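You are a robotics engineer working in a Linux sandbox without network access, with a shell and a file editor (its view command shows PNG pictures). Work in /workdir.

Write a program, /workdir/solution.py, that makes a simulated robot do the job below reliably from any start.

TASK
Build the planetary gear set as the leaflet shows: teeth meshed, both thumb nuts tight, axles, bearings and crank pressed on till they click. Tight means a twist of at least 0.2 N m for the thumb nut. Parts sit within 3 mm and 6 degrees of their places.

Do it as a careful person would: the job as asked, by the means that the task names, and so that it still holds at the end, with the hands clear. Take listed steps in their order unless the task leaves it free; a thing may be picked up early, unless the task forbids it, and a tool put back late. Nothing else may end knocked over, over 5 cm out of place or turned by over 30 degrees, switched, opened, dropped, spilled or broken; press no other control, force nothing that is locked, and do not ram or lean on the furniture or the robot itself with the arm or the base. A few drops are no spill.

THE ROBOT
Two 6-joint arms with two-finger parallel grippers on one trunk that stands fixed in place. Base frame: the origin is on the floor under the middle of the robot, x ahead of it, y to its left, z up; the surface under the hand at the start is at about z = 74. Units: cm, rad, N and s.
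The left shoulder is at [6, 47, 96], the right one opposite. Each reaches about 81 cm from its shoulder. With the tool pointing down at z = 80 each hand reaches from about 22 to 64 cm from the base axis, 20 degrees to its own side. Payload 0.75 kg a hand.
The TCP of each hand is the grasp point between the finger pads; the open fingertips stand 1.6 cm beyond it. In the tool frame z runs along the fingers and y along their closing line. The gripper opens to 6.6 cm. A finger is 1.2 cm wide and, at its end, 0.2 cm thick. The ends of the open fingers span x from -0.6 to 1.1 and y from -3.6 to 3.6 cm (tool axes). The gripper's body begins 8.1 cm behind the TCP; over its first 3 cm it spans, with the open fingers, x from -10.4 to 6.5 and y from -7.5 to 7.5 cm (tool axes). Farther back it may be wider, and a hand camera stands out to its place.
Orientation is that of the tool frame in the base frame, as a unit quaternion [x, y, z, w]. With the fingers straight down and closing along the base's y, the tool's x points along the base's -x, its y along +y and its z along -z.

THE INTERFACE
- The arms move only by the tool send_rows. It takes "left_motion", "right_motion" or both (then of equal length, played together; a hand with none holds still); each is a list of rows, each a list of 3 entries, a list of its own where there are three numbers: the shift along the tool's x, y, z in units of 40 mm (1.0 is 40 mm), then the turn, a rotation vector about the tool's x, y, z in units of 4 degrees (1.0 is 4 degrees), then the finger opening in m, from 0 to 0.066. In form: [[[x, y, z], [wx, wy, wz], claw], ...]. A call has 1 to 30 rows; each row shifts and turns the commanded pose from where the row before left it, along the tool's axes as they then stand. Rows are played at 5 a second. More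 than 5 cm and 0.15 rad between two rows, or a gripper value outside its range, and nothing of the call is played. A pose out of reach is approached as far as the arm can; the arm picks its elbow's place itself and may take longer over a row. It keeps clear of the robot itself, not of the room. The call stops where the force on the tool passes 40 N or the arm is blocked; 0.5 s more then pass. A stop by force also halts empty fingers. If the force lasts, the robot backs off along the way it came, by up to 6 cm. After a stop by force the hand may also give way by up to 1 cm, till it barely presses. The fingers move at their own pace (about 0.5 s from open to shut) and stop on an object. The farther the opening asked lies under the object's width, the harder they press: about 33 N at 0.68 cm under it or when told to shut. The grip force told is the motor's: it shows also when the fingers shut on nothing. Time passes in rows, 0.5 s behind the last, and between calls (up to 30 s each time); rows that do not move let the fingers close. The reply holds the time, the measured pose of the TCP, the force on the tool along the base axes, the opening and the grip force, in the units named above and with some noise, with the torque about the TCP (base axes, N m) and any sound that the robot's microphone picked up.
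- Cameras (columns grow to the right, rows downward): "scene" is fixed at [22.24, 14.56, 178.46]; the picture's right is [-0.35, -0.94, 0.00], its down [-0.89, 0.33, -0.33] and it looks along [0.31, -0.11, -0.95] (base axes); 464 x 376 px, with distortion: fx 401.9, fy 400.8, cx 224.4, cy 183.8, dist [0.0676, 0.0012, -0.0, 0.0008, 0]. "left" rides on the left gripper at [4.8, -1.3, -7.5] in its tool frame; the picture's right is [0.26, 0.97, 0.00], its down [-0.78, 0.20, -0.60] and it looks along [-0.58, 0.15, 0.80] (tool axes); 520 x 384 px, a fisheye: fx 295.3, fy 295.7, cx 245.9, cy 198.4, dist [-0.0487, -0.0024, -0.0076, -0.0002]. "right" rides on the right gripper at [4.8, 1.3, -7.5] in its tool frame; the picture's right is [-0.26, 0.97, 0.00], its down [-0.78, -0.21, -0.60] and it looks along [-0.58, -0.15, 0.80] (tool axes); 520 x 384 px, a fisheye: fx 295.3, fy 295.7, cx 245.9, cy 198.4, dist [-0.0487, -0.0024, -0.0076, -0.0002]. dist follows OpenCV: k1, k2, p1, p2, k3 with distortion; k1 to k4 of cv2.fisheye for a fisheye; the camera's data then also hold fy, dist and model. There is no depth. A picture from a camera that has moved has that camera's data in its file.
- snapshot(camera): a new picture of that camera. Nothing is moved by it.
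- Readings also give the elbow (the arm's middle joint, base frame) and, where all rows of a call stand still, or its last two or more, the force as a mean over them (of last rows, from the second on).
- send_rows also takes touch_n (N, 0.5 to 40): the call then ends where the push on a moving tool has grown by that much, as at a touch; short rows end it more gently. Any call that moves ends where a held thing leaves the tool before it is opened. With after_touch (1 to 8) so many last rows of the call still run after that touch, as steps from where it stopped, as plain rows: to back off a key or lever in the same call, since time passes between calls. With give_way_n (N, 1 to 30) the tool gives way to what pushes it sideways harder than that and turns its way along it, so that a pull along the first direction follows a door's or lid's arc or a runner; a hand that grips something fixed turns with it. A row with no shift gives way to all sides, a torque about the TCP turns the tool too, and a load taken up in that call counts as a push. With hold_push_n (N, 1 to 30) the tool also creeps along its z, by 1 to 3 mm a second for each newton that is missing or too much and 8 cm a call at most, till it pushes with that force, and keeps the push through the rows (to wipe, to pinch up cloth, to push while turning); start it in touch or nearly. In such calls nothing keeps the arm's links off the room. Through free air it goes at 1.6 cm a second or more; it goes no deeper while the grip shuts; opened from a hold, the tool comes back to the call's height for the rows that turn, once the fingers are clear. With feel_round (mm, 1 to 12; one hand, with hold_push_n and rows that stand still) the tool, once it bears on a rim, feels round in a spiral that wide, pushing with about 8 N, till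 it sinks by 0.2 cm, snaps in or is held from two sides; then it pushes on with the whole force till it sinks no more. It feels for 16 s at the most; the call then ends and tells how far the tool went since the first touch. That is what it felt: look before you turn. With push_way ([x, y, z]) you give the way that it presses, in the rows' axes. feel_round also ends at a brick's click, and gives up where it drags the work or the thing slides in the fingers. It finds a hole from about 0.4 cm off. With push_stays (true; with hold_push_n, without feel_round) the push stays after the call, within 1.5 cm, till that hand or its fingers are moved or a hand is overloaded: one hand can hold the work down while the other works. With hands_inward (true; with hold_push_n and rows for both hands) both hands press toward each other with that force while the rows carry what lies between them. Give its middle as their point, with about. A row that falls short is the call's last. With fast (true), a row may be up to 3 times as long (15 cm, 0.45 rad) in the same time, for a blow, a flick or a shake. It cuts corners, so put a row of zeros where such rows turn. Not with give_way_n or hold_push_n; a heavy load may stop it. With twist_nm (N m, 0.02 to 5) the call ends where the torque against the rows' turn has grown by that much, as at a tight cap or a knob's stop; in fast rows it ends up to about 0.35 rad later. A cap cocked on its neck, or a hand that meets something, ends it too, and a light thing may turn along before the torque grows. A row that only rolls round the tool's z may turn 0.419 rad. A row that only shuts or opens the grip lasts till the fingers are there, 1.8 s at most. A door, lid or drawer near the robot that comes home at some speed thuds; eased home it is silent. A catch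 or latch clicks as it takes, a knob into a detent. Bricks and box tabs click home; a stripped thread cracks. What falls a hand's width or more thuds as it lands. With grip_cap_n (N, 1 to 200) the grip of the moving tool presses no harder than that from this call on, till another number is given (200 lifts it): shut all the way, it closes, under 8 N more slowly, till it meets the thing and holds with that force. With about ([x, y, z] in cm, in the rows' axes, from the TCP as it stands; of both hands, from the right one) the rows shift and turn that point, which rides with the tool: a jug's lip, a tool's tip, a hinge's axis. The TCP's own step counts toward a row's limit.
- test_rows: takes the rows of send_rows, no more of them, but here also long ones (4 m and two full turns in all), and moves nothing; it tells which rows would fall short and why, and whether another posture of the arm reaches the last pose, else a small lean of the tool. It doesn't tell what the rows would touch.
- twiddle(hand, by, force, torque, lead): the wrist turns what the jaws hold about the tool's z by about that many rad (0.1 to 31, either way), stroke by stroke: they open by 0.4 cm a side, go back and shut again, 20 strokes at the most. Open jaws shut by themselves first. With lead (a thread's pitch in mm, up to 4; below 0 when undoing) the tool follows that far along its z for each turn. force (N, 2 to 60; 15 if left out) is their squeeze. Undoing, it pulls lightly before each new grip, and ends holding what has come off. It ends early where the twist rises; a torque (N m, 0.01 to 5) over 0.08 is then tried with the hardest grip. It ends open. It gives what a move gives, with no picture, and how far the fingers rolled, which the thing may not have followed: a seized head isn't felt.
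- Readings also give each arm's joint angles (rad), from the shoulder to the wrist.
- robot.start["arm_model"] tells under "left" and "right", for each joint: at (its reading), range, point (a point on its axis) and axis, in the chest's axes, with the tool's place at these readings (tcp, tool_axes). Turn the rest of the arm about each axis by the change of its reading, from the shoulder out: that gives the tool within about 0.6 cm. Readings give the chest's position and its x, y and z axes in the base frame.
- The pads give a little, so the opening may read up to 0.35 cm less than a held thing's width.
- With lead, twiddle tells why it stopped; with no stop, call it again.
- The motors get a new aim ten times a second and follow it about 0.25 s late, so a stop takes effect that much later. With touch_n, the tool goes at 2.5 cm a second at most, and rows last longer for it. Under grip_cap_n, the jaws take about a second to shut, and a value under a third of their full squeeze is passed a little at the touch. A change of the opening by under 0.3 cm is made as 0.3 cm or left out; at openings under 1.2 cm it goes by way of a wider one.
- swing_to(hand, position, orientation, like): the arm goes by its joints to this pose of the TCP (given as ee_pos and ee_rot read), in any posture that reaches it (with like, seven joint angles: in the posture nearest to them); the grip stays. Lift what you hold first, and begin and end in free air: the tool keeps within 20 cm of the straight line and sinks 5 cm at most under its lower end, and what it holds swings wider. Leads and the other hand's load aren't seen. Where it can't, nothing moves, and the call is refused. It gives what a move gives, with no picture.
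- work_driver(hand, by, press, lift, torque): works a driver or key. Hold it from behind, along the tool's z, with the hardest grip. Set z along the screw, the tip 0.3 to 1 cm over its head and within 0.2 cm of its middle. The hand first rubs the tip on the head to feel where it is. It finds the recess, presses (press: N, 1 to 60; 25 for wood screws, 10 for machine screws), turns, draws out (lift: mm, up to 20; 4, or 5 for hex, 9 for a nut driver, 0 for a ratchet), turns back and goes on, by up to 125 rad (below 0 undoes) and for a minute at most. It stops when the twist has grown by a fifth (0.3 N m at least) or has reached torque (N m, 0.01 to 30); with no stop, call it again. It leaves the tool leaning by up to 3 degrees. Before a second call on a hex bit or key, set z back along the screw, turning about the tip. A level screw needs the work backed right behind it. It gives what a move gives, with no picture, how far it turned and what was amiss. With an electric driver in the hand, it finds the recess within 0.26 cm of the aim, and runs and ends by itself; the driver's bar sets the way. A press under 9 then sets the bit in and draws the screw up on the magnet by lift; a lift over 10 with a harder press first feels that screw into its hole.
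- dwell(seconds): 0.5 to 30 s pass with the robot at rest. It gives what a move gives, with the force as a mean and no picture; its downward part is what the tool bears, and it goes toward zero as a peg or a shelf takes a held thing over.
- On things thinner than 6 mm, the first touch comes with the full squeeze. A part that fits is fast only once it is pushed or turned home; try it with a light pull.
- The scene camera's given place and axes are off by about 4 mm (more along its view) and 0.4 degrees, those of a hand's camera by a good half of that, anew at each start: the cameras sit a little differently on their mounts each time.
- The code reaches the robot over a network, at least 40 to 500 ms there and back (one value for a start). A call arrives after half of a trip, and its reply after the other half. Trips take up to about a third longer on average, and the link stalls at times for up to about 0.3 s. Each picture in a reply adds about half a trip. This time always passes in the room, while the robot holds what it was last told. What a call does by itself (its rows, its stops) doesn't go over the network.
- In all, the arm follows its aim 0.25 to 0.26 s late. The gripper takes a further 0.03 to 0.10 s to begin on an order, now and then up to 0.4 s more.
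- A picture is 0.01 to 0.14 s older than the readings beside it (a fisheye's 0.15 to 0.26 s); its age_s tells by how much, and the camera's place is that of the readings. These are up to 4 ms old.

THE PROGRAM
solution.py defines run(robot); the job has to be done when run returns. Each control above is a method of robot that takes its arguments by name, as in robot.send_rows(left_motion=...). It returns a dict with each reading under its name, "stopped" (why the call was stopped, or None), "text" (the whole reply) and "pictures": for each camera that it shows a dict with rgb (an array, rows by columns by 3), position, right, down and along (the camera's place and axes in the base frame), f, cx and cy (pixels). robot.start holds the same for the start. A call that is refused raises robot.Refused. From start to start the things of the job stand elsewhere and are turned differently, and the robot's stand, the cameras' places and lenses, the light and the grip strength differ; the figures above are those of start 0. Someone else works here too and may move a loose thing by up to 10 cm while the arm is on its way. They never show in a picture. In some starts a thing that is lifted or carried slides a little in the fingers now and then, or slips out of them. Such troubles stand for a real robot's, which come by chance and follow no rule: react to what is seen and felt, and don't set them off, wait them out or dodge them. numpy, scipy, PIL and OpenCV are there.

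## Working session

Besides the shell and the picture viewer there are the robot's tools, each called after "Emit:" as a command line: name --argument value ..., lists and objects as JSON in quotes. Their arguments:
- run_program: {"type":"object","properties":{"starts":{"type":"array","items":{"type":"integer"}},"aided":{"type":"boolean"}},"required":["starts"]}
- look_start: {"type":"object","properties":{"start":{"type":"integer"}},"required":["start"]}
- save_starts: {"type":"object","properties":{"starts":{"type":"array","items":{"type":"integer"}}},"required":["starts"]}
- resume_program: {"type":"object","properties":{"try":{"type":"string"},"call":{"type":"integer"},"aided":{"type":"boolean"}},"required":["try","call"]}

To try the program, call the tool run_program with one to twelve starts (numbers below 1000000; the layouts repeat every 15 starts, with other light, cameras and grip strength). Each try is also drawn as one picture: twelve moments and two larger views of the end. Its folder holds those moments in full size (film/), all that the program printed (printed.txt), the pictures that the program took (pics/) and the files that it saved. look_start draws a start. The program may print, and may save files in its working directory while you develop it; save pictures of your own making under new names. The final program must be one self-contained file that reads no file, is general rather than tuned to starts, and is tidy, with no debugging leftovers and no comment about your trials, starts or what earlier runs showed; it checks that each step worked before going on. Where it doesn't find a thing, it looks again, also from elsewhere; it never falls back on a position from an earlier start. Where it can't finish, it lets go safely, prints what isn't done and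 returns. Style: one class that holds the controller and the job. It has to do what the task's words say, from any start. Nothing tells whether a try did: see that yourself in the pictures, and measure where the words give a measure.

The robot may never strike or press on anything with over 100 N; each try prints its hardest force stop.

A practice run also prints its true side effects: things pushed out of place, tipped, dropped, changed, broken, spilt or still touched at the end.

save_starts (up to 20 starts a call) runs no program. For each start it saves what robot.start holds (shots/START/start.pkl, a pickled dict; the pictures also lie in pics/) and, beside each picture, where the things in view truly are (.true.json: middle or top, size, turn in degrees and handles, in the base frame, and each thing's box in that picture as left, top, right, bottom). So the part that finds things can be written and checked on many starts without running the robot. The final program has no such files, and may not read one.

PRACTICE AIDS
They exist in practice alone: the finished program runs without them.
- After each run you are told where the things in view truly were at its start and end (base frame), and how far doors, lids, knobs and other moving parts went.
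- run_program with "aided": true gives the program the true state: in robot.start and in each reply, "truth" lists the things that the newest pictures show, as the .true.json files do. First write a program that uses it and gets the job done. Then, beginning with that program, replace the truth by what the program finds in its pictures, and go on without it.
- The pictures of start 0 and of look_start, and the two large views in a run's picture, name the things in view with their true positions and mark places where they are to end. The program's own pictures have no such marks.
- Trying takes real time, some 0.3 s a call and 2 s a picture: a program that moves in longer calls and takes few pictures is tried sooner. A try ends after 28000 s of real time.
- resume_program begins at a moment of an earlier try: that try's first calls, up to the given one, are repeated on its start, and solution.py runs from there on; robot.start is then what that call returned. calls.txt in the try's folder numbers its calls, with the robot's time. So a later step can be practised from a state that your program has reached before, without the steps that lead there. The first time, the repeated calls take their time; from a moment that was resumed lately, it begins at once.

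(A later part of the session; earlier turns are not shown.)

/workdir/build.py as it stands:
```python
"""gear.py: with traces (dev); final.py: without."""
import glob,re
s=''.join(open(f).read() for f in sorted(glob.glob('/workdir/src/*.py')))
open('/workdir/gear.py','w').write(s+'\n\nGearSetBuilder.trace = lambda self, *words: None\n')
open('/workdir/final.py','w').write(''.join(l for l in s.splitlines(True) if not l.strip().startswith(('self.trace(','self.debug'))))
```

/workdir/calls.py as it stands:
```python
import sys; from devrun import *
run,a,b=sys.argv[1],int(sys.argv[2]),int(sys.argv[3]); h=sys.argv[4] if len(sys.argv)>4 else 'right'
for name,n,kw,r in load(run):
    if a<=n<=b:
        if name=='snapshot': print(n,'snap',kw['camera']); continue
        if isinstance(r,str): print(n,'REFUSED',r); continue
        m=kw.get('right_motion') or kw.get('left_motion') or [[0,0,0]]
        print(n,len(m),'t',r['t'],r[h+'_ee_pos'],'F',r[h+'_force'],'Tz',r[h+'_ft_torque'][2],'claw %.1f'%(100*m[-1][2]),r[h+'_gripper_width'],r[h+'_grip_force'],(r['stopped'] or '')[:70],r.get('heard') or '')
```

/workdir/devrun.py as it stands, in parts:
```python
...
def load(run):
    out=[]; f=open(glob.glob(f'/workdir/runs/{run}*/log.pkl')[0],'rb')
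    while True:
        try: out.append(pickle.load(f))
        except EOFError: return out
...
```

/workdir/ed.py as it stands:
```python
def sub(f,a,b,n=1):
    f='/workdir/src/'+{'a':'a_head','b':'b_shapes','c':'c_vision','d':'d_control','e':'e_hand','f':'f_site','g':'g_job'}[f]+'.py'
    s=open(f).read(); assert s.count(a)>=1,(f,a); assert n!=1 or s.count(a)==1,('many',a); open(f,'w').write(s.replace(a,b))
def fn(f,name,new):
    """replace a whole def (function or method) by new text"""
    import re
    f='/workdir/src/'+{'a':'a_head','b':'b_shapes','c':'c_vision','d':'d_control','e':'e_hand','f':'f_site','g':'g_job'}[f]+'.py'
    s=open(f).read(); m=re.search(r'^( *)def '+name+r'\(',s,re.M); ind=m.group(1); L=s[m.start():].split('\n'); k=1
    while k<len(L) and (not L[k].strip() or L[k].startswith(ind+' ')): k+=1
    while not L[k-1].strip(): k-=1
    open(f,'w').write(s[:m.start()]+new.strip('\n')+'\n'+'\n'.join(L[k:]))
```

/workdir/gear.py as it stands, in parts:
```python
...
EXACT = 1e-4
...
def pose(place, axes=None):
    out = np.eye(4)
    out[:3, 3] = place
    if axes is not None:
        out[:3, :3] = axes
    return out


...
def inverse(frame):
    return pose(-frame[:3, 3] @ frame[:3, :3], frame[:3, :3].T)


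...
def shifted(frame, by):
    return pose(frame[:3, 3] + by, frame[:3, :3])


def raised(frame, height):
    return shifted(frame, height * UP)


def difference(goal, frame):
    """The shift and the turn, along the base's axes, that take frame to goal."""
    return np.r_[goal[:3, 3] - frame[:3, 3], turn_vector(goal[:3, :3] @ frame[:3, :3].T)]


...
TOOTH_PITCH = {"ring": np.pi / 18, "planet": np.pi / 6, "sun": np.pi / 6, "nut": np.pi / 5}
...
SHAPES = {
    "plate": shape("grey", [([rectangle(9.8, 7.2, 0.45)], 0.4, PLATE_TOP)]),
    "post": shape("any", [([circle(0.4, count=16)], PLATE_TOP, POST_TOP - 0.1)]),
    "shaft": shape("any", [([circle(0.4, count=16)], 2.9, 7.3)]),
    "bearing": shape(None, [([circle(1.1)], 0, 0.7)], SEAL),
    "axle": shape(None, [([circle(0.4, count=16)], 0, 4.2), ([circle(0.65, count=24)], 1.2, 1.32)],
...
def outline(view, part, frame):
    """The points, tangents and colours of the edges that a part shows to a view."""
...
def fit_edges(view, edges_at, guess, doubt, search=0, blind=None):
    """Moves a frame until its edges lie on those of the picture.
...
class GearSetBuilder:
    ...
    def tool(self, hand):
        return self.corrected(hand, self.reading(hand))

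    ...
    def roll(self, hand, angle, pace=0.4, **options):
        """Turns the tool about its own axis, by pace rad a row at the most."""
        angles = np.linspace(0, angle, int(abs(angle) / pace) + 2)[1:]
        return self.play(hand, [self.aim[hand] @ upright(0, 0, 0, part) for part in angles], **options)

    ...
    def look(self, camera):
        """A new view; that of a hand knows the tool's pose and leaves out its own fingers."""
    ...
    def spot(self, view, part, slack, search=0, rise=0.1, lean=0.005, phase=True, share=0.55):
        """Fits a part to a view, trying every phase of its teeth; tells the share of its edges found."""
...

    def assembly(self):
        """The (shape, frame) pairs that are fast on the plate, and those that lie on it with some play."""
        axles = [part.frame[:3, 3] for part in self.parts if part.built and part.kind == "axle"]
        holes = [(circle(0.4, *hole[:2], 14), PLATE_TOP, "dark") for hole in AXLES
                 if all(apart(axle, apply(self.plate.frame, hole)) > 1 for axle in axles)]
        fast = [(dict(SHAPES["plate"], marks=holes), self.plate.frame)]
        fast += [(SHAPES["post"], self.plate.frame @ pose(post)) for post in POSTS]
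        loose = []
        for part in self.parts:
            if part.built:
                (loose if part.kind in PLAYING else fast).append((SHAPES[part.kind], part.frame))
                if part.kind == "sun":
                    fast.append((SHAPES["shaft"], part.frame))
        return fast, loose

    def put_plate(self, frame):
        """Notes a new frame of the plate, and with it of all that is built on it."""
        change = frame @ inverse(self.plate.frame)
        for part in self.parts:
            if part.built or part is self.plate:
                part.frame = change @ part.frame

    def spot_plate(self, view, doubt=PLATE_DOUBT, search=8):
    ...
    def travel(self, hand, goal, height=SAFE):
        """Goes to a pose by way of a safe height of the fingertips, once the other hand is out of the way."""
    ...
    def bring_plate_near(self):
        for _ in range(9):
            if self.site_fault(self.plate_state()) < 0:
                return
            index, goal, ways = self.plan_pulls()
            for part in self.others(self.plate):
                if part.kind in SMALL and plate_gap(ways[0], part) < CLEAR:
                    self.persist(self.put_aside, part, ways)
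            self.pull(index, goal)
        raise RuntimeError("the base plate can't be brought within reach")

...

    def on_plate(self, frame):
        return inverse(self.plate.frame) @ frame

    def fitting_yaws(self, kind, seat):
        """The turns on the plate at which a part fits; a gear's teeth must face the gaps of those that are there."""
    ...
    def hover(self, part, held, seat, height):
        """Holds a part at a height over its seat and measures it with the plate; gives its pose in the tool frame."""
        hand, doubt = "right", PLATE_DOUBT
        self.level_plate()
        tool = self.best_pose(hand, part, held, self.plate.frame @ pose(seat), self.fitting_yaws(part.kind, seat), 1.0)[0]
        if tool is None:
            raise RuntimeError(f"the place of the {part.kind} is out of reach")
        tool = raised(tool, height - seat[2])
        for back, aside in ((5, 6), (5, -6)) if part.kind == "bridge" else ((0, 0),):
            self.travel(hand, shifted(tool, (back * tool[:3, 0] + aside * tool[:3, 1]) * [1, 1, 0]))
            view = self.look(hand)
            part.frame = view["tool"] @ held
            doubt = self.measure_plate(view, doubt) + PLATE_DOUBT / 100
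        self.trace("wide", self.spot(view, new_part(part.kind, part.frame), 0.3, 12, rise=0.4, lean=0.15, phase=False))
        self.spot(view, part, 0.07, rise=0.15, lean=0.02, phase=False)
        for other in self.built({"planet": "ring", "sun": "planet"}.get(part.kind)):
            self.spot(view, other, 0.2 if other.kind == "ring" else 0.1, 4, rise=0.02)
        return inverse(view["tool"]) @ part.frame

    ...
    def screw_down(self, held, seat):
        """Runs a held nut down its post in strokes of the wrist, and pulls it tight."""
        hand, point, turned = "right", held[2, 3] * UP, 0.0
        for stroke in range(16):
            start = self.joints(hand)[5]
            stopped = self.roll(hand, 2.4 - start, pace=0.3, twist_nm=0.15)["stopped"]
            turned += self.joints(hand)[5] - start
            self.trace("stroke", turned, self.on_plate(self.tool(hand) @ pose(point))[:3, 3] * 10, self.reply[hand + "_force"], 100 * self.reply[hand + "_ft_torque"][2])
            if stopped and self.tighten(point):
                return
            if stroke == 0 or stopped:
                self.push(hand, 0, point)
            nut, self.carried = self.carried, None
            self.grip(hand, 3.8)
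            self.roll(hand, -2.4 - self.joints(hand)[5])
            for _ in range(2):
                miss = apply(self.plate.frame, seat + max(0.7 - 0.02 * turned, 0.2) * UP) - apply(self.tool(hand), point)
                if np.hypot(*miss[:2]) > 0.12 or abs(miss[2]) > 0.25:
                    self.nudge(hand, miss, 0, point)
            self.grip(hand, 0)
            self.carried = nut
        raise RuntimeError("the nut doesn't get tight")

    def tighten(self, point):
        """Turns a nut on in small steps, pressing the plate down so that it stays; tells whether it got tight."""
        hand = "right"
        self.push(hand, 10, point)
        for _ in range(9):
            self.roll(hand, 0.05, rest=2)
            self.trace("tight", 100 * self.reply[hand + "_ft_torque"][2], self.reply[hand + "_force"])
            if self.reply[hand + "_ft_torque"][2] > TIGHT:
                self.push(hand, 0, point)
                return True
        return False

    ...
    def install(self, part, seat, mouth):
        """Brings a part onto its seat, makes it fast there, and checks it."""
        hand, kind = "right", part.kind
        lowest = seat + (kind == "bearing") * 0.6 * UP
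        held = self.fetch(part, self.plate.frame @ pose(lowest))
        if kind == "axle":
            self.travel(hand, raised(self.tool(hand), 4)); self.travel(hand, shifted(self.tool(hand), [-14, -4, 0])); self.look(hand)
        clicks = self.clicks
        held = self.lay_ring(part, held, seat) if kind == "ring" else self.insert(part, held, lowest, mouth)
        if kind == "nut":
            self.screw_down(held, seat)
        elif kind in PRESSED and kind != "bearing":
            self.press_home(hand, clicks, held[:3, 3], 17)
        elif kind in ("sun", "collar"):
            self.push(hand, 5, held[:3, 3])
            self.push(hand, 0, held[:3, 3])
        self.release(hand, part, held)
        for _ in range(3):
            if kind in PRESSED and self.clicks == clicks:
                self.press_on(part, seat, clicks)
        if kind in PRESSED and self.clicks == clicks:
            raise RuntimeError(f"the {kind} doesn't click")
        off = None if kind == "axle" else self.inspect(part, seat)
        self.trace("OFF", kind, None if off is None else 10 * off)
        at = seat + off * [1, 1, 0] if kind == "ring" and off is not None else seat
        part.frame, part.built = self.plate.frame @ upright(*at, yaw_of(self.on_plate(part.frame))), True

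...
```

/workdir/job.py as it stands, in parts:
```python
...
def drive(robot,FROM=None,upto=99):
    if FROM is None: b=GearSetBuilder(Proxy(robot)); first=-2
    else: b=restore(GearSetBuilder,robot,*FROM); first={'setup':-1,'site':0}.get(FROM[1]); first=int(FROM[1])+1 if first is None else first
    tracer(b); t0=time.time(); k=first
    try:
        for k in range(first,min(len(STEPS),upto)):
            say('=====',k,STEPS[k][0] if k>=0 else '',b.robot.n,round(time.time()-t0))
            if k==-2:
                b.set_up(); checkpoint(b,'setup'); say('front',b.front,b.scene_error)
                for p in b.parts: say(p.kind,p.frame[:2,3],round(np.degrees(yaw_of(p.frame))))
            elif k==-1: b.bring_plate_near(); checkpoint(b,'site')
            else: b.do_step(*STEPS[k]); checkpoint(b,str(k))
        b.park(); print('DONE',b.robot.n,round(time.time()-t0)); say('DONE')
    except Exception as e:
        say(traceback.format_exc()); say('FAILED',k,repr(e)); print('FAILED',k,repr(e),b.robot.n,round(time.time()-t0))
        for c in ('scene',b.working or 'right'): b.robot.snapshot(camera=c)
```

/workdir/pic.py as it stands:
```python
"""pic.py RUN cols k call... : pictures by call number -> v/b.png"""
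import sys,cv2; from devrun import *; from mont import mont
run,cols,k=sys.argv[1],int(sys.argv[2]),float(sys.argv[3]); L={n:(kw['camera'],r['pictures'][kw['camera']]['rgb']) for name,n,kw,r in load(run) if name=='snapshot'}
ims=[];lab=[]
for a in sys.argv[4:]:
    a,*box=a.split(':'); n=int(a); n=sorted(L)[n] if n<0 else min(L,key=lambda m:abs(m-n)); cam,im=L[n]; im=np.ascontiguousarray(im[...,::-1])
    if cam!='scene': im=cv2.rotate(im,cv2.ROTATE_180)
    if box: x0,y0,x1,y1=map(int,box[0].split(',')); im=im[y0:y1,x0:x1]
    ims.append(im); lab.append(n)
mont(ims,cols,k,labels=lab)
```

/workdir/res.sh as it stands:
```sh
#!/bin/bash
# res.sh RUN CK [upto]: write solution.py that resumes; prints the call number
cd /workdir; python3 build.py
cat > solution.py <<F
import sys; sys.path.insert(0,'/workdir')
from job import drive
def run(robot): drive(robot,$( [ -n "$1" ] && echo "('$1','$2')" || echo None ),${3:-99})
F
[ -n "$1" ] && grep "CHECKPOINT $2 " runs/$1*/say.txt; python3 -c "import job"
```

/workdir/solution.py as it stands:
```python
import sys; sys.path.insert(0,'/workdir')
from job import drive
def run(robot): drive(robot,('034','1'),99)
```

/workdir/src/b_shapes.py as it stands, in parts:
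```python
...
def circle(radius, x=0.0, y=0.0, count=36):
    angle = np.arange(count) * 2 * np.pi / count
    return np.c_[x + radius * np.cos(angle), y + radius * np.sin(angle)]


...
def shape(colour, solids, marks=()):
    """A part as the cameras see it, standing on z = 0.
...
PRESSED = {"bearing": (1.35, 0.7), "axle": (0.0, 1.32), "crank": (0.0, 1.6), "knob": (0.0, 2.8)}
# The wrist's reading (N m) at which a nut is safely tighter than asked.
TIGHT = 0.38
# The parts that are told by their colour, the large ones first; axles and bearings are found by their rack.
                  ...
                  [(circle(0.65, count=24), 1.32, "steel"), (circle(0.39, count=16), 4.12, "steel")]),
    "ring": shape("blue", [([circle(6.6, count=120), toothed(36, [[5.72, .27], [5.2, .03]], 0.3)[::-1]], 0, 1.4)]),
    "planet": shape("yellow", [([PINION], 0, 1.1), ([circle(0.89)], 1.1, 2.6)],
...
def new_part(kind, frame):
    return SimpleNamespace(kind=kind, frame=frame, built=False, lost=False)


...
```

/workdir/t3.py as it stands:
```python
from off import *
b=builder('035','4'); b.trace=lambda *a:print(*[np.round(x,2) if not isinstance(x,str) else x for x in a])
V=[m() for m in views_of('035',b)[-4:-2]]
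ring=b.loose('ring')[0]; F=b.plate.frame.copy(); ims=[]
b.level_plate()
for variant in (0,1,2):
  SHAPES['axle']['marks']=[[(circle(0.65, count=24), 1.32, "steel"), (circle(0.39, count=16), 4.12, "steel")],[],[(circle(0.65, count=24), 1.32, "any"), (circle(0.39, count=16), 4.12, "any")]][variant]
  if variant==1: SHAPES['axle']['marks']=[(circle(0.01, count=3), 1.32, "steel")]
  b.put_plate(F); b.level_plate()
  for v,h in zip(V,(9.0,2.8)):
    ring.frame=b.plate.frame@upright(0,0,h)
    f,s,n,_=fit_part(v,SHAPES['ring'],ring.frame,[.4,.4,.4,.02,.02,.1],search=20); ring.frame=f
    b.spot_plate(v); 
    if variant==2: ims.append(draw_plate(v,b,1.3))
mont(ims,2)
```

View /workdir/v/b.png

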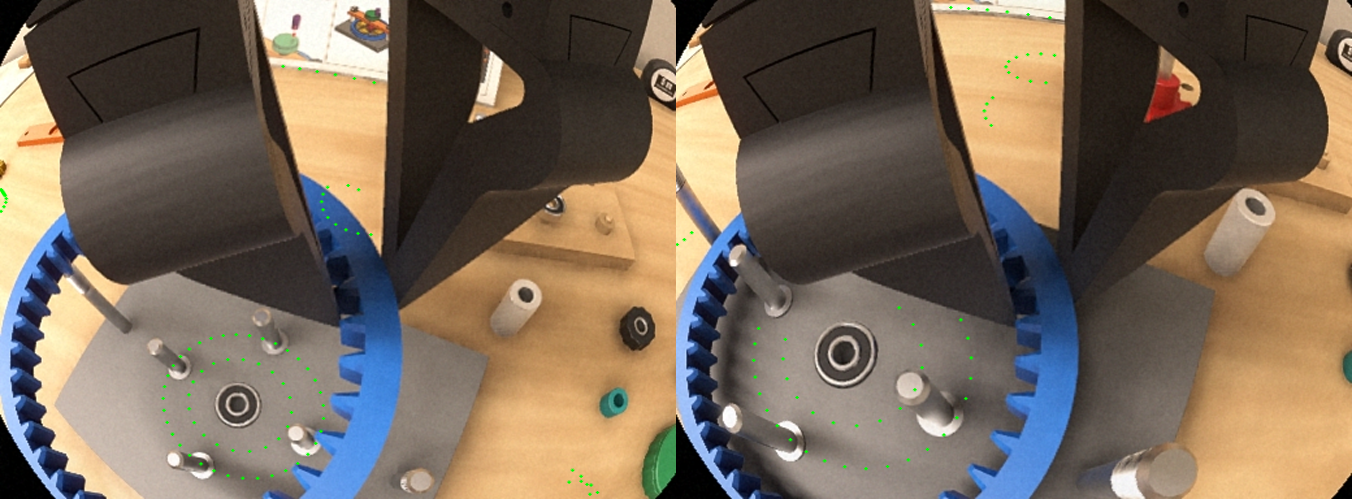

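```bash
cd /workdir; python3 - <<'E'
from ed import *
sub('d','''        change = frame @ inverse(self.plate.frame)
        for part in self.parts:
            if part.built or part is self.plate:
                part.frame = change @ part.frame
''','''        for part in self.parts:
            if part.built:
                part.frame = frame @ self.on_plate(part.frame)
        self.plate.frame = frame
''')
sub('g','''    def on_plate(self, frame):
        return inverse(self.plate.frame) @ frame

''','')
sub('d','''    def put_plate(self, frame):''','''    def on_plate(self, frame):
        return inverse(self.plate.frame) @ frame

    def put_plate(self, frame):''')
E
python3 build.py; cat >> devrun.py <<'E'
def mend(b):
    import gear
    ortho=lambda f: gear.pose(f[:3,3],gear.Rotation.from_matrix(f[:3,:3]).as_matrix())
    F=b.plate.frame; b.plate.frame=ortho(F)
    for p in b.parts:
        if p.built: p.frame=b.plate.frame@ortho(np.linalg.inv(F)@p.frame)
E
sed -i 's/^b=builder(.035.,.4.);/b=builder("035","4"); print(np.linalg.det(b.plate.frame)); mend(b); print([b.on_plate(p.frame)[:3,3] for p in b.parts if p.built]);/' t3.py; python3 t3.py
```

```text
1.0018164034531887
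[array([ 3.6, -0. ,  0.6]), array([-3.6, -0. ,  0.6]), array([0. , 3.6, 0.6]), array([-0. , -3.6,  0.6]), array([0. , 0. , 1.2])]
spot plate 0.53 185 [-0.17 -0.39 -0.71] [-0.1   0.06  0.03] [0.11 0.12 0.33]
spot plate 0.62 127 [-0.14  0.05  0.64] [-0.21  0.1  -0.06] [0.07 0.07 0.09]
spot plate 0.78 168 [-0.12 -0.31 -0.93] [-0.12  0.04 -0.  ] [0.11 0.11 0.32]
spot plate 0.74 107 [-0.19 -0.04  0.85] [-0.22  0.13 -0.04] [0.07 0.07 0.08]
spot plate 0.72 249 [-0.16 -0.5  -0.41] [0.02 0.01 0.02] [0.11 0.13 0.32]
spot plate 0.7 142 [-0.03  0.22  0.39] [-0.01 -0.18 -0.04] [0.07 0.08 0.11]
```

View /workdir/v/b.png

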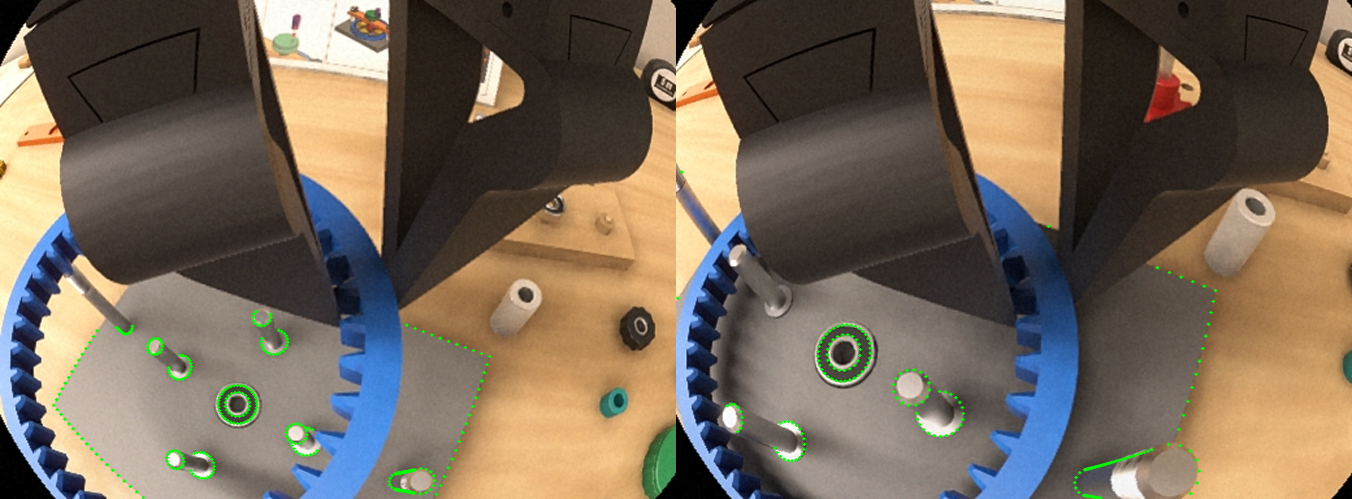

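```bash
cd /workdir; python3 - <<'E'
from devrun import *
print([(n,kw['camera']) for name,n,kw,r in load('035') if name=='snapshot'])
E
python3 pic.py 035 3 3 262:200,140,340,310 300:200,140,340,310 358:200,140,340,310
```

```text
[(248, 'right'), (253, 'right'), (264, 'right'), (269, 'right'), (286, 'right'), (291, 'right'), (302, 'right'), (307, 'right'), (326, 'right'), (344, 'right'), (349, 'right'), (359, 'right'), (364, 'right'), (382, 'right'), (400, 'left'), (403, 'left'), (427, 'right'), (430, 'right'), (441, 'right'), (444, 'right'), (445, 'scene'), (446, 'right')]
```

View /workdir/v/b.png

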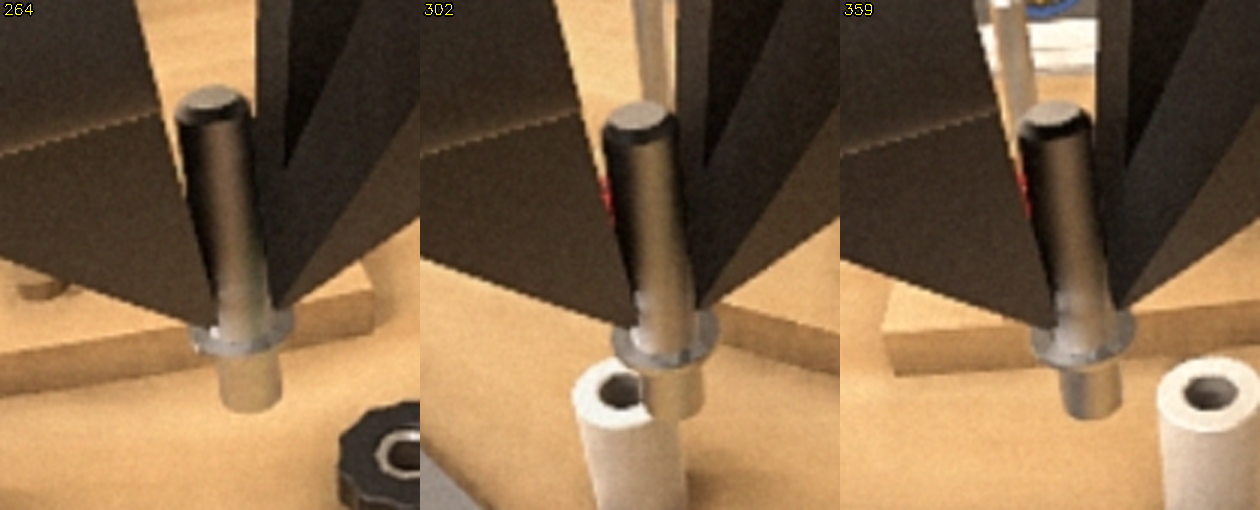

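```bash
cd /workdir; python3 - <<'E'
from ed import *
sub('b','''    "ring": shape("blue"''','''    "set axle": shape(None, [([circle(0.4, count=16)], 0, 4.2), ([circle(0.65, count=24)], 1.2, 1.32)],
                      [(circle(0.65, count=24), 1.32, "any"), (circle(0.37, count=16), 4.16, "any")]),
    "held axle": shape("any", [([circle(0.4, count=24)], 0.05, 1.5), ([circle(0.65, count=32)], 1.2, 1.32)],
                       [(circle(0.33, count=16), 4.2, "any")]),
    "ring": shape("blue"''')
sub('d','''append((SHAPES[part.kind], part.frame))''','''append((SHAPES.get("set " + part.kind, SHAPES[part.kind]), part.frame))''')
sub('g','''        self.trace("wide", self.spot(view, new_part(part.kind, part.frame), 0.3, 12, rise=0.4, lean=0.15, phase=False))
        self.spot(view, part, 0.07, rise=0.15, lean=0.02, phase=False)
''','''        self.spot_held(view, part)
''')
sub('g','''        if kind == "axle":
            self.travel(hand, raised(self.tool(hand), 4)); self.travel(hand, shifted(self.tool(hand), [-14, -4, 0])); self.look(hand)
''','')
sub('d','''    def assembly(self):''','''    def spot_held(self, view, part):
        """Fits a held part to a view of its hand, both as it was taken and as if it had slid between the fingers."""
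        form, axes = SHAPES.get("held " + part.kind, SHAPES[part.kind]), block_diag(*[view["tool"][:3, :3]] * 2)
        spin = np.r_[np.zeros(3), part.frame[:3, 2]] * (0.1 if part.kind in TOOTH_PITCH else 0.007)
        fits = [fit_edges(view, lambda frame: outline(view, form, frame), part.frame,
                          axes @ np.diag(np.square(spread)) @ axes.T + np.outer(spin, spin), search)
                for spread, search in (([0.07, 0.07, 0.15, 0.02, 0.02, EXACT], 0), ([0.3, 0.07, 0.4, 0.02, 0.15, EXACT], 14))]
        self.trace("held", part.kind, *[word for fit in fits for word in (fit[1], fit[2], 10 * difference(fit[0], part.frame)[:3] @ axes[:3, :3], np.degrees(difference(fit[0], part.frame)[3:] @ axes[:3, :3]))])
        frame, share, count, _ = fits[int(fits[1][1] > fits[0][1] + 0.1)]
        if share > 0.55 and count >= 12 and part.kind != "axle":
            part.frame = frame

    def assembly(self):''')
E
sed -i 's/^    tracer(b); t0=/    if FROM: mend(b)\n    tracer(b); t0=/' job.py; ./res.sh 035 4
```

```text
CHECKPOINT 4 394
```

Emit:
resume_program --try "035_start0" --call 394

```text
start 0: the program ran to its end; ended at 2058 s after 853 calls; force stops 0; side effects: none; picture: runs/036_start0/film.png
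truly, at the start (base frame, cm): gear set base middle [58.7, -8.9, 77.9], turned -60.0 degrees; planet gear middle [44.9, 14.8, 75.3], turned -82.0 degrees; planet gear middle [43.2, 23.9, 75.3], turned -72.0 degrees; planet gear middle [60.1, 24.6, 75.3], turned -102.0 degrees; planet gear middle [54.9, 37.5, 75.3], turned -48.0 degrees; ring gear middle [56.4, 13.2, 74.7], turned -96.0 degrees; sun gear middle [64.1, -28.7, 78.5], turned -84.0 degrees; bridge bar middle [67.9, 15.6, 74.5], turned -85.0 degrees; spacer sleeve middle [54.2, -23.7, 75.7], turned -95.0 degrees; spacer sleeve middle [57.1, -32.4, 75.7], turned -118.0 degrees; shaft collar middle [52.6, -39.9, 74.5], turned -119.0 degrees; planet axle middle [68.5, -26.7, 76.3], turned -84.0 degrees; planet axle middle [68.9, -30.9, 76.3], turned -84.0 degrees; planet axle middle [69.3, -35.1, 76.3], turned -84.0 degrees; planet axle middle [69.8, -39.2, 76.3], turned -84.0 degrees; ball bearing middle [64.7, -34.6, 76.5], turned -84.0 degrees
truly, at the end (base frame, cm): gear set base middle [49.3, -19.9, 77.9], turned -104.0 degrees; planet gear middle [48.5, -23.5, 77.2], turned -90.0 degrees; planet gear middle [50.2, -16.5, 77.3], turned -90.0 degrees; planet gear middle [52.8, -20.8, 77.2], turned -150.0 degrees; planet gear middle [45.8, -19.1, 77.2], turned -90.0 degrees; ring gear middle [49.4, -19.9, 76.5], turned -99.0 degrees; sun gear middle [49.3, -20.0, 79.0], turned -120.0 degrees; bridge bar middle [49.3, -20.0, 79.7], turned 76.0 degrees; spacer sleeve middle [47.4, -27.7, 77.5], turned -104.0 degrees; spacer sleeve middle [51.3, -12.3, 77.5], turned -95.0 degrees; planet axle middle [45.8, -19.1, 76.7], turned -106.0 degrees; ball bearing middle [49.3, -20.0, 80.0], turned -62.0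 degrees; thumb nut middle [51.3, -12.2, 80.9], turned -111.0 degrees; thumb nut middle [47.4, -27.7, 80.9], turned -136.0 degrees; crank wheel middle [49.3, -20.0, 82.7], turned -78.0 degrees; crank grip middle [49.7, -21.6, 84.5], turned -105.0 degrees
DONE 1247 1792
```

```bash
cd /workdir; cat > brief.sh <<'E'
#!/bin/bash
grep -v '^    rub\|^    spot\|^    stock\|^CHECK\|^    slide \|^    press \|^    joints\|File\|^ *[~^]' /workdir/runs/$1*/say.txt | cut -c1-${2:-150}
E
chmod +x brief.sh; ./brief.sh 036 | grep -v 'gripped\|fetch\|pass\|entered.*True' | awk '/stroke/{n++; if(n%4!=1) next} {print}'
```

```text
===== 5 ring 394 0
    held ring 0.81 65 [-0.8 -0.4 -0.3] [-0.3  0.6  0.9] 0.84 66 [-0.8 -0.4 -0.3] [-0.3  0.6  0.8] 
    held ring 0.9 70 [ 0.  -0.  -0.1] [-0.   0.3 -0. ] 0.89 70 [ 0.1  0.  -0.1] [-0.   0.3 -0. ] 
    OFF ring [-1.2  0.7  0.6] 
===== 6 planet 452 68
    phases [-13.] 
    held planet 0.89 57 [-1.  -0.3 -0.3] [ 0.3 -1.1  0. ] 0.92 58 [-1.1 -0.3 -0.2] [ 0.3 -1.2  0. ] 
    phases [-13.9] 
    slid 0.11 
    OFF planet [0.2 0.1 0.7] 
===== 7 planet 512 139
    phases [12.4] 
    held planet 0.85 53 [ 0.1 -0.3 -0.2] [ 0.  -0.5  0.2] 0.84 52 [ 0.2 -0.3 -0.4] [ 0.3 -0.6  0.4] 
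    phases [14.9] 
    slid 0.06 
    OFF planet [-0.1 -0.1  1.4] 
===== 8 planet 571 207
    phases [-10.9] 
    held planet 0.86 55 [-0.4 -0.4  0.1] [-1.9 -0.5 -6.2] 0.86 55 [-0.4 -0.4  0.1] [-1.9 -0.6 -6.3] 
    phases [-11.1] 
    slid 0.08 
    OFF planet [0.2 0.1 0.7] 
===== 9 planet 634 271
    phases [11.5] 
    held planet 0.82 51 [ 0.3 -0.4 -0.4] [-0.  -0.2 -0.1] 0.81 50 [ 0.4 -0.4 -0.7] [ 0.1 -0.4 -0.1] 
    phases [12.] 
    slid 0.04 
    OFF planet [0.2 0.1 0.5] 
===== 10 sun 696 342
    phases [ 1.6 -2.9 -0.6  1.5] 
    held sun 0.68 32 [-0.1 -0.  -0.1] [ 0.6 -1.4 -0.3] 0.7 35 [-0.5  0.2 -0.6] [ 0.5 -3.5 -0.9] 
    phases [ 3.6 -2.9  1.2 -0.2] 
    OFF sun [ 0.1 -0.1 -1.1] 
===== 11 sleeve 727 378
    held sleeve 0.67 38 [ 1.1 -0.2 -0.2] [0.3 0.5 0. ] 0.72 41 [ 1.7 -0.  -1.6] [ 0.5  0.3 -0. ] 
    slid 0.1 
    OFF sleeve [ 0.4  0.2 -0.3] 
===== 12 sleeve 760 414
    held sleeve 0.75 41 [-0.3 -0.1 -1.1] [-0.1  0.1  0. ] 0.78 43 [-0.2 -0.  -1.5] [-0. -0.  0.] 
    slid 0.11 
    OFF sleeve [ 0.1 -0.   1. ] 
===== 13 bridge 793 458
    hook [ 0.2 -0.1  0.8] [-4.4  2.3  1.5] 
    draw [66.4 16.1 74.5] [ 7.6 -3.6 -0.4] 
    draw [61.  18.9 74.5] [ 5.6 -2.  -2.8] 
    draw [55.9 21.6 74.8] [ 3.6 -2.  -3.5] 
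    draw [50.3 23.7 75. ] [ 3.1 -0.9 -2.7] 
    held bridge 0.77 67 [ 0.1 -0.2  0.3] [-0.1 -0.6  0.4] 0.76 65 [ 0.4 -0.2  0.2] [-0.1 -0.7  0.4] 
    slid 0.26 
    OFF bridge [-0.5  0.7  0.8] 
===== 14 bearing 886 616
    held bearing 0.8 40 [-0.4 -0.2  0.3] [-0.5 -1.4 -0. ] 0.88 45 [-2.2 -0.6  3.1] [ 0.1 -4.4  0. ] 
    slid 0.1 
    pressed [-2.5 -0.9 -0.3] 1.37 
    OFF bearing [ 0.3 -0.2 -0.5] 
===== 15 nut 932 717
    held nut 0.95 56 [ 1.3 -0.4  0.3] [ 0.  -0.1  0.9] 0.95 56 [ 1.5 -0.4  0.1] [0.  0.2 1. ] 
    slid -0.04 
    stroke 2.24 [82.4 -1.  67.2] [-5.2 -3.5  7. ] 4.0 
    stroke 21.39 [79.4  0.1 64.2] [-1.3 -0.6  1.3] 5.0 
    STOPPED stopped in row 11 (right hand): the torque grew by the amount asked; the commanded pose is now the measured one stopped in row 11 (right h
    stroke 38.43 [80.6 -1.2 64. ] [1.1 0.6 2.7] -19.0 stopped in row 11 (right hand): the torque grew by the amount asked; the commanded pose is now t
    tight 16.0 [-0.1  1.2 13.6] 
    tight 24.0 [ 0.4  0.9 13.2] 
    tight 28.0 [ 0.6  0.  12.9] 
    tight 33.0 [-0.8  0.6 12.4] 
    tight 34.0 [ 1.5  0.4 12.5] 
    tight 38.0 [ 1.6  0.1 13.2] 
    tight 45.0 [ 0.1 -0.5 11.7] 
    OFF nut [ 0.6  0.1 -1.7] 
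===== 16 nut 1015 1039
    held nut 1.0 57 [ 0.4 -0.3  2.6] [-0.1  0.3  1.9] 1.0 57 [ 0.4 -0.3  2.6] [-0.1  0.3  1.8] 
    slid 0.02 
    stroke 16.65 [-81.2  -1.1  67.7] [ 0.1 -0.4 -1.2] 1.0 
    stroke 35.78 [-83.7  -2.   61.8] [-2.4 -0.1  0.6] 2.0 
    STOPPED stopped in row 10 (right hand): the torque grew by the amount asked; the commanded pose is now the measured one stopped in row 10 (right h
    tight 14.0 [-1.  -0.6  9.2] 
    tight 15.0 [-3.2 -0.3  8.6] 
    tight 22.0 [-1.2  0.   9.3] 
    tight 26.0 [-2.6 -0.5  7.7] 
    tight 30.0 [-1.4 -1.2  9. ] 
    tight 36.0 [-1.5  0.1  7.4] 
    tight 33.0 [-1.2  0.3  8.5] 
    tight 40.0 [ 1.4  2.1 12.1] 
    OFF nut [-0.4 -0.3 -0.7] 
===== 17 collar 1094 1378
    held collar 0.44 20 [-0.2 -0.2  0.6] [-1.6 -0.2 -0. ] 0.41 18 [-2.9 -0.9 -3.4] [ 0.2 -9.8  0. ] 
    slid 0.06 
    OFF collar [-0.4 -0.3 -0. ] 
===== 18 crank 1127 1443
    held crank 0.75 48 [ 0.7 -0.1 -0.1] [ 2.  -0.9  0. ] 0.72 46 [ 0.7 -0.1 -0.1] [ 2.1 -1.2  0. ] 
    slid 0.11 
    pressed [-0.7 -2.  -0.6] 0.0 
    OFF crank [-0.7 -0.5 -1.3] 
===== 19 knob 1176 1575
    peg -39.0 0.43566132 
    peg 1.0 0.39716244 
    held knob 0.91 40 [ 0.3 -0.5  2. ] [-0.5 -1.2 -0. ] 0.89 40 [-0.1 -0.6  3.1] [-0.9 -0.9 -0. ] 
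    slid 0.16 
    pressed [ 0.3 -1.1  2. ] 0.0 
    OFF knob [-0.8 -0.7 -2.4] 
DONE
```

View /workdir/runs/036_start0/film.png

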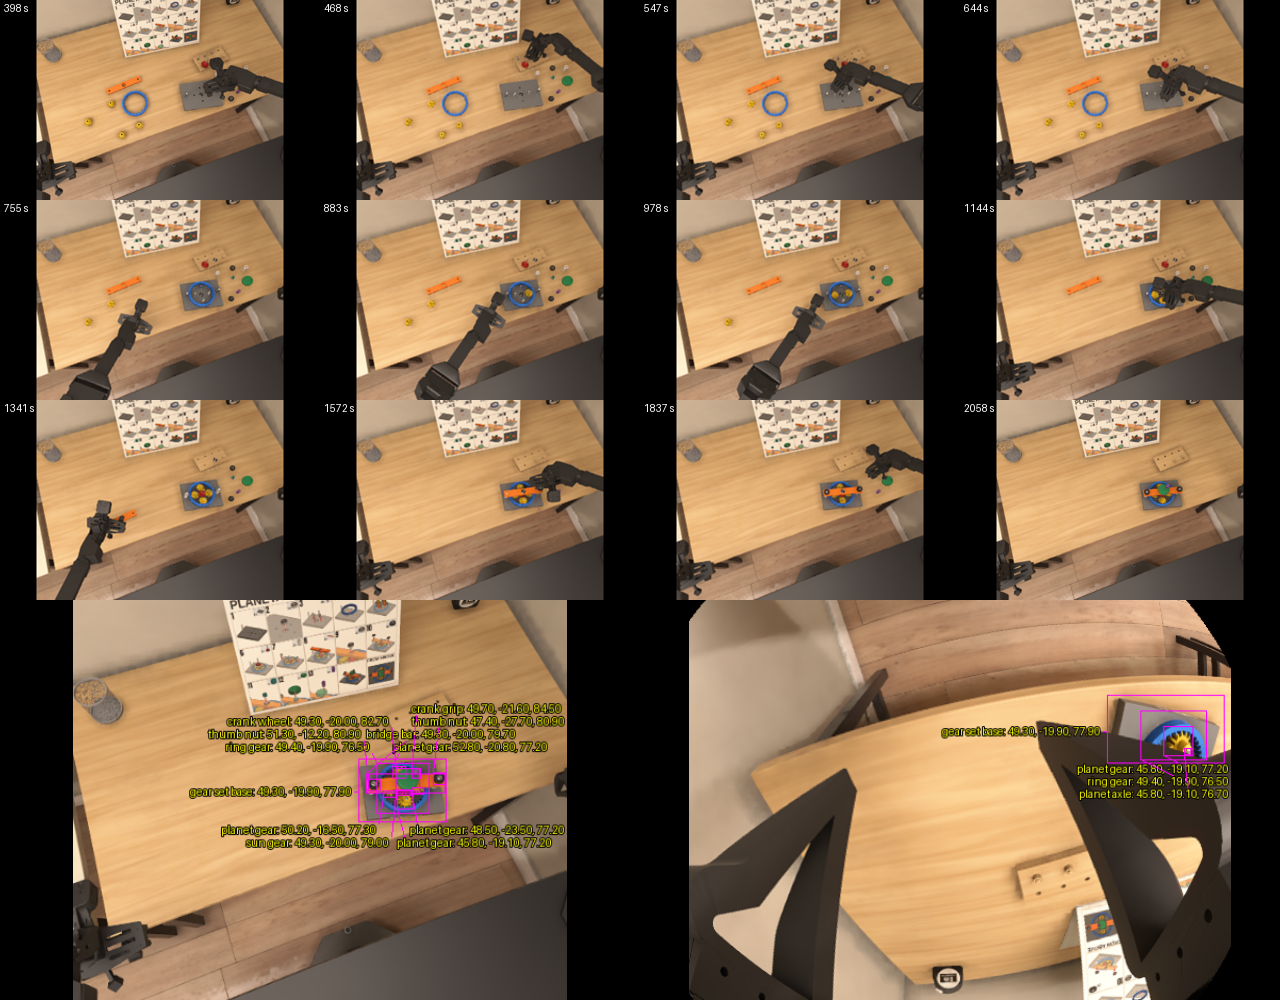

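```bash
cd /workdir; python3 - <<'E'
from ed import *
sub('b','''# The wrist's reading (N m) at which a nut is safely tighter than asked.
TIGHT = 0.38''','''# The twist (N m), beyond the wrist's own friction, at which a nut is safely tighter than asked.
TIGHT = 0.34''')
sub('g','''        hand, point, turned = "right", held[2, 3] * UP, 0.0
''','''        hand, point, turned, frictions = "right", held[2, 3] * UP, 0.0, [0.04]
''')
sub('g','''            if stopped and self.tighten(point):
                return
''','''            if stopped and self.tighten(point, TIGHT + max(np.median(frictions), 0.03)):
                return
            frictions.append(self.reply[hand + "_ft_torque"][2])
''')
sub('g','def tighten(self, point):','def tighten(self, point, twist):')
sub('g','[2] > TIGHT:','[2] > twist:')
sub('g','for _ in range(9):\n            self.roll(hand, 0.05','for _ in range(12):\n            self.roll(hand, 0.05')
E
./res.sh; (for i in $(seq 1 40); do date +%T; ps -eo pcpu,rss,args --sort=-pcpu | head -5 | cut -c1-110; sleep 120; done > /tmp/cpu.log 2>&1 &)
```

```text
(no output)
```

Emit:
run_program --starts '[1,3,4,9]'

```text
start 1: the program ran to its end; ended at 2048 s after 1237 calls; force stops 0; side effects: none; picture: runs/037_start1/film.png
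truly, at the start (base frame, cm): gear set base middle [61.7, -6.9, 77.9], turned -81.0 degrees; planet gear middle [45.5, 25.8, 75.3], turned -106.0 degrees; planet gear middle [50.9, 34.3, 75.3], turned -84.0 degrees; planet gear middle [57.3, 25.4, 75.3], turned -86.0 degrees; planet gear middle [66.2, 37.0, 75.3], turned -80.0 degrees; ring gear middle [53.0, 14.3, 74.7], turned -93.0 degrees; sun gear middle [62.2, -31.6, 78.5], turned -72.0 degrees; bridge bar middle [67.3, 16.5, 74.5], turned -71.0 degrees; spacer sleeve middle [50.7, -19.6, 75.7], turned -90.0 degrees; spacer sleeve middle [58.2, -22.9, 75.7], turned -61.0 degrees; shaft collar middle [55.1, -34.2, 74.5], turned -66.0 degrees; planet axle middle [66.1, -28.7, 76.3], turned -72.0 degrees; planet axle middle [67.4, -32.7, 76.3], turned -72.0 degrees; planet axle middle [68.7, -36.7, 76.3], turned -72.0 degrees; planet axle middle [70.0, -40.7, 76.3], turned -72.0 degrees; ball bearing middle [64.1, -37.3, 76.5], turned -72.0 degrees
truly, at the end (base frame, cm): gear set base middle [49.4, -17.6, 77.9], turned -82.0 degrees; planet gear middle [49.9, -21.1, 77.2], turned -179.0 degrees; planet gear middle [52.9, -17.1, 77.2], turned -121.0 degrees; planet gear middle [48.9, -14.0, 77.2], turned -123.0 degrees; planet gear middle [45.8, -18.1, 77.2], turned -121.0 degrees; ring gear middle [49.5, -17.6, 76.5], turned -166.0 degrees; sun gear middle [49.3, -17.6, 79.0], turned -75.0 degrees; bridge bar middle [49.4, -17.6, 79.7], turned 99.0 degrees; spacer sleeve middle [50.5, -25.4, 77.5], turned -93.0 degrees; spacer sleeve middle [48.2, -9.6, 77.5], turned -47.0 degrees; thumb nut middle [50.5, -25.5, 80.9], turned -130.0 degrees; ball bearing middle [49.4, -17.6, 80.0], turned -45.0 degrees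; thumb nut middle [48.2, -9.7, 80.9], turned -155.0 degrees; crank wheel middle [49.4, -17.6, 82.7], turned -58.0 degrees; crank grip middle [50.3, -19.0, 84.5], turned -43.0 degrees; axle holder middle [65.3, -35.8, 75.3], turned -73.0 degrees
DONE 1237 2274

start 3: the program ran to its end; ended at 501 s after 300 calls; force stops 0; side effects: none; picture: runs/037_start3/film.png
truly, at the start (base frame, cm): gear set base middle [61.7, -6.6, 77.9], turned -82.0 degrees; planet gear middle [47.1, 25.0, 75.3], turned -87.0 degrees; planet gear middle [48.4, 37.0, 75.3], turned -115.0 degrees; planet gear middle [57.6, 26.9, 75.3], turned -86.0 degrees; planet gear middle [57.0, 38.3, 75.3], turned -91.0 degrees; ring gear middle [50.8, 13.2, 74.7], turned -95.0 degrees; sun gear middle [64.1, -25.6, 78.5], turned -98.0 degrees; bridge bar middle [68.0, 20.9, 74.5], turned -92.0 degrees; spacer sleeve middle [57.1, -25.2, 75.7], turned -107.0 degrees; spacer sleeve middle [47.3, -23.2, 75.7], turned -69.0 degrees; shaft collar middle [42.8, -31.8, 74.5], turned -94.0 degrees; planet axle middle [68.9, -24.8, 76.3], turned -98.0 degrees; planet axle middle [68.3, -28.9, 76.3], turned -98.0 degrees; planet axle middle [67.7, -33.1, 76.3], turned -98.0 degrees; planet axle middle [67.2, -37.2, 76.3], turned -98.0 degrees; ball bearing middle [63.3, -31.6, 76.5], turned -98.0 degrees
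truly, at the end (base frame, cm): gear set base middle [47.8, -18.0, 77.9], turned -99.0 degrees; planet gear middle [47.1, 25.0, 75.3], turned -87.0 degrees; planet gear middle [48.4, 37.0, 75.3], turned -115.0 degrees; planet gear middle [57.6, 26.9, 75.3], turned -86.0 degrees; planet gear middle [57.0, 38.3, 75.3], turned -91.0 degrees; ring gear middle [50.8, 13.2, 74.7], turned -95.0 degrees; sun gear middle [63.7, -26.2, 78.5], turned -96.0 degrees; bridge bar middle [68.0, 20.9, 74.5], turned -92.0 degrees; spacer sleeve middle [51.2, -39.4, 75.7], turned -123.0 degrees; spacer sleeve middle [45.8, -36.6, 75.7], turned -91.0 degrees; shaft collar middle [42.8, -31.8, 74.5], turned -94.0 degrees; planet axle middle [68.4, -25.2, 76.3], turned -96.0 degrees; planet axle middle [68.0, -29.4, 76.3], turned -96.0 degrees; planet axle middle [67.5, -33.5, 76.3], turned -96.0 degrees; planet axle middle [48.1, -20.3, 76.4], turned 4.0 degrees; ball bearing middle [63.1, -32.1, 76.5], turned -96.0 degrees
Trying again: the bearing slipped out of the fingers.
Trying again: the axle slipped out of the fingers.
FAILED 1 RuntimeError('the axle is nowhere to be seen') 298 321

start 4: the program ran to its end; ended at 1403 s after 873 calls; force stops 0; side effects: pg bridge is still touched; picture: runs/037_start4/film.png
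truly, at the start (base frame, cm): gear set base middle [62.6, -7.3, 77.9], turned -72.0 degrees; planet gear middle [46.7, 24.9, 75.3], turned -102.0 degrees; planet gear middle [46.6, 35.0, 75.3], turned -56.0 degrees; planet gear middle [57.9, 24.9, 75.3], turned -68.0 degrees; planet gear middle [57.8, 33.1, 75.3], turned -70.0 degrees; ring gear middle [51.6, 13.7, 74.7], turned -94.0 degrees; sun gear middle [62.0, -30.4, 78.5], turned -65.0 degrees; bridge bar middle [67.8, 17.8, 74.5], turned -101.0 degrees; spacer sleeve middle [51.8, -25.3, 75.7], turned -102.0 degrees; spacer sleeve middle [54.5, -33.5, 75.7], turned -120.0 degrees; shaft collar middle [44.5, -32.4, 74.5], turned -103.0 degrees; planet axle middle [65.6, -27.1, 76.3], turned -65.0 degrees; planet axle middle [67.3, -30.9, 76.3], turned -65.0 degrees; planet axle middle [69.1, -34.7, 76.3], turned -65.0 degrees; planet axle middle [70.9, -38.6, 76.3], turned -65.0 degrees; ball bearing middle [64.6, -35.9, 76.5], turned -65.0 degrees
truly, at the end (base frame, cm): gear set base middle [52.2, -17.1, 77.9], turned -62.0 degrees; planet gear middle [53.9, -20.3, 77.2], turned -170.0 degrees; planet gear middle [55.4, -15.4, 77.2], turned -105.0 degrees; planet gear middle [50.5, -13.9, 77.2], turned -74.0 degrees; planet gear middle [49.0, -18.8, 77.2], turned -138.0 degrees; ring gear middle [52.2, -17.1, 76.5], turned -117.0 degrees; sun gear middle [52.2, -17.1, 79.0], turned -47.0 degrees; bridge bar middle [57.7, -19.9, 87.5], turned 118.0 degrees; spacer sleeve middle [55.9, -24.2, 77.5], turned -107.0 degrees; spacer sleeve middle [48.4, -10.1, 77.5], turned -94.0 degrees; shaft collar middle [44.5, -32.4, 74.5], turned -103.0 degrees; planet axle middle [53.9, -20.3, 76.7], turned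 -91.0 degrees; planet axle middle [49.0, -18.8, 76.7], turned -68.0 degrees; thumb nut middle [54.7, -39.2, 74.7], turned -127.0 degrees; ball bearing middle [66.2, -40.6, 76.5], turned -64.0 degrees; thumb nut middle [42.7, -26.0, 74.7], turned -82.0 degrees
FAILED 13 RuntimeError('a pose is out of reach') 871 1029

start 9: the program ran to its end; ended at 1364 s after 890 calls; force stops 0; side effects: none; picture: runs/037_start9/film.png
truly, at the start (base frame, cm): gear set base middle [60.4, -7.6, 77.9], turned -70.0 degrees; planet gear middle [44.4, 25.5, 75.3], turned -69.0 degrees; planet gear middle [46.7, 33.3, 75.3], turned -91.0 degrees; planet gear middle [56.0, 26.3, 75.3], turned -81.0 degrees; planet gear middle [63.5, 37.9, 75.3], turned -96.0 degrees; ring gear middle [51.3, 14.1, 74.7], turned -90.0 degrees; sun gear middle [63.5, -32.7, 78.5], turned -73.0 degrees; bridge bar middle [70.5, 18.9, 74.5], turned -105.0 degrees; spacer sleeve middle [54.7, -24.7, 75.7], turned -94.0 degrees; spacer sleeve middle [58.7, -24.3, 75.7], turned -74.0 degrees; shaft collar middle [55.7, -41.6, 74.5], turned -55.0 degrees; planet axle middle [67.5, -30.0, 76.3], turned -73.0 degrees; planet axle middle [68.7, -34.0, 76.3], turned -73.0 degrees; planet axle middle [69.9, -38.0, 76.3], turned -73.0 degrees; planet axle middle [71.1, -42.0, 76.3], turned -73.0 degrees; ball bearing middle [65.3, -38.5, 76.5], turned -73.0 degrees
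truly, at the end (base frame, cm): gear set base middle [49.2, -14.8, 77.9], turned -60.0 degrees; planet gear middle [51.0, -17.9, 77.2], turned -138.0 degrees; planet gear middle [52.4, -13.0, 77.2], turned -108.0 degrees; planet gear middle [47.4, -11.6, 77.2], turned -109.0 degrees; planet gear middle [46.1, -16.6, 77.2], turned -137.0 degrees; ring gear middle [49.2, -14.8, 76.5], turned -126.0 degrees; sun gear middle [49.2, -14.8, 79.0], turned -13.0 degrees; bridge bar middle [50.0, 27.2, 74.5], turned -105.0 degrees; spacer sleeve middle [53.2, -21.7, 77.5], turned -89.0 degrees; spacer sleeve middle [45.3, -7.8, 77.5], turned -28.0 degrees; shaft collar middle [55.7, -41.6, 74.5], turned -55.0 degrees; planet axle middle [51.0, -17.9, 76.7], turned -95.0 degrees; planet axle middle [47.4, -11.7, 76.7], turned 14.0 degrees; planet axle middle [52.4, -13.0, 76.7], turned -58.0 degrees; planet axle middle [46.1, -16.6, 76.7], turned -10.0 degrees; thumb nut middle [40.4, -26.4, 74.7], turned -96.0 degrees
Trying again: the bridge isn't where it was.
FAILED 13 RuntimeError('the bridge is nowhere to be seen') 888 998
```

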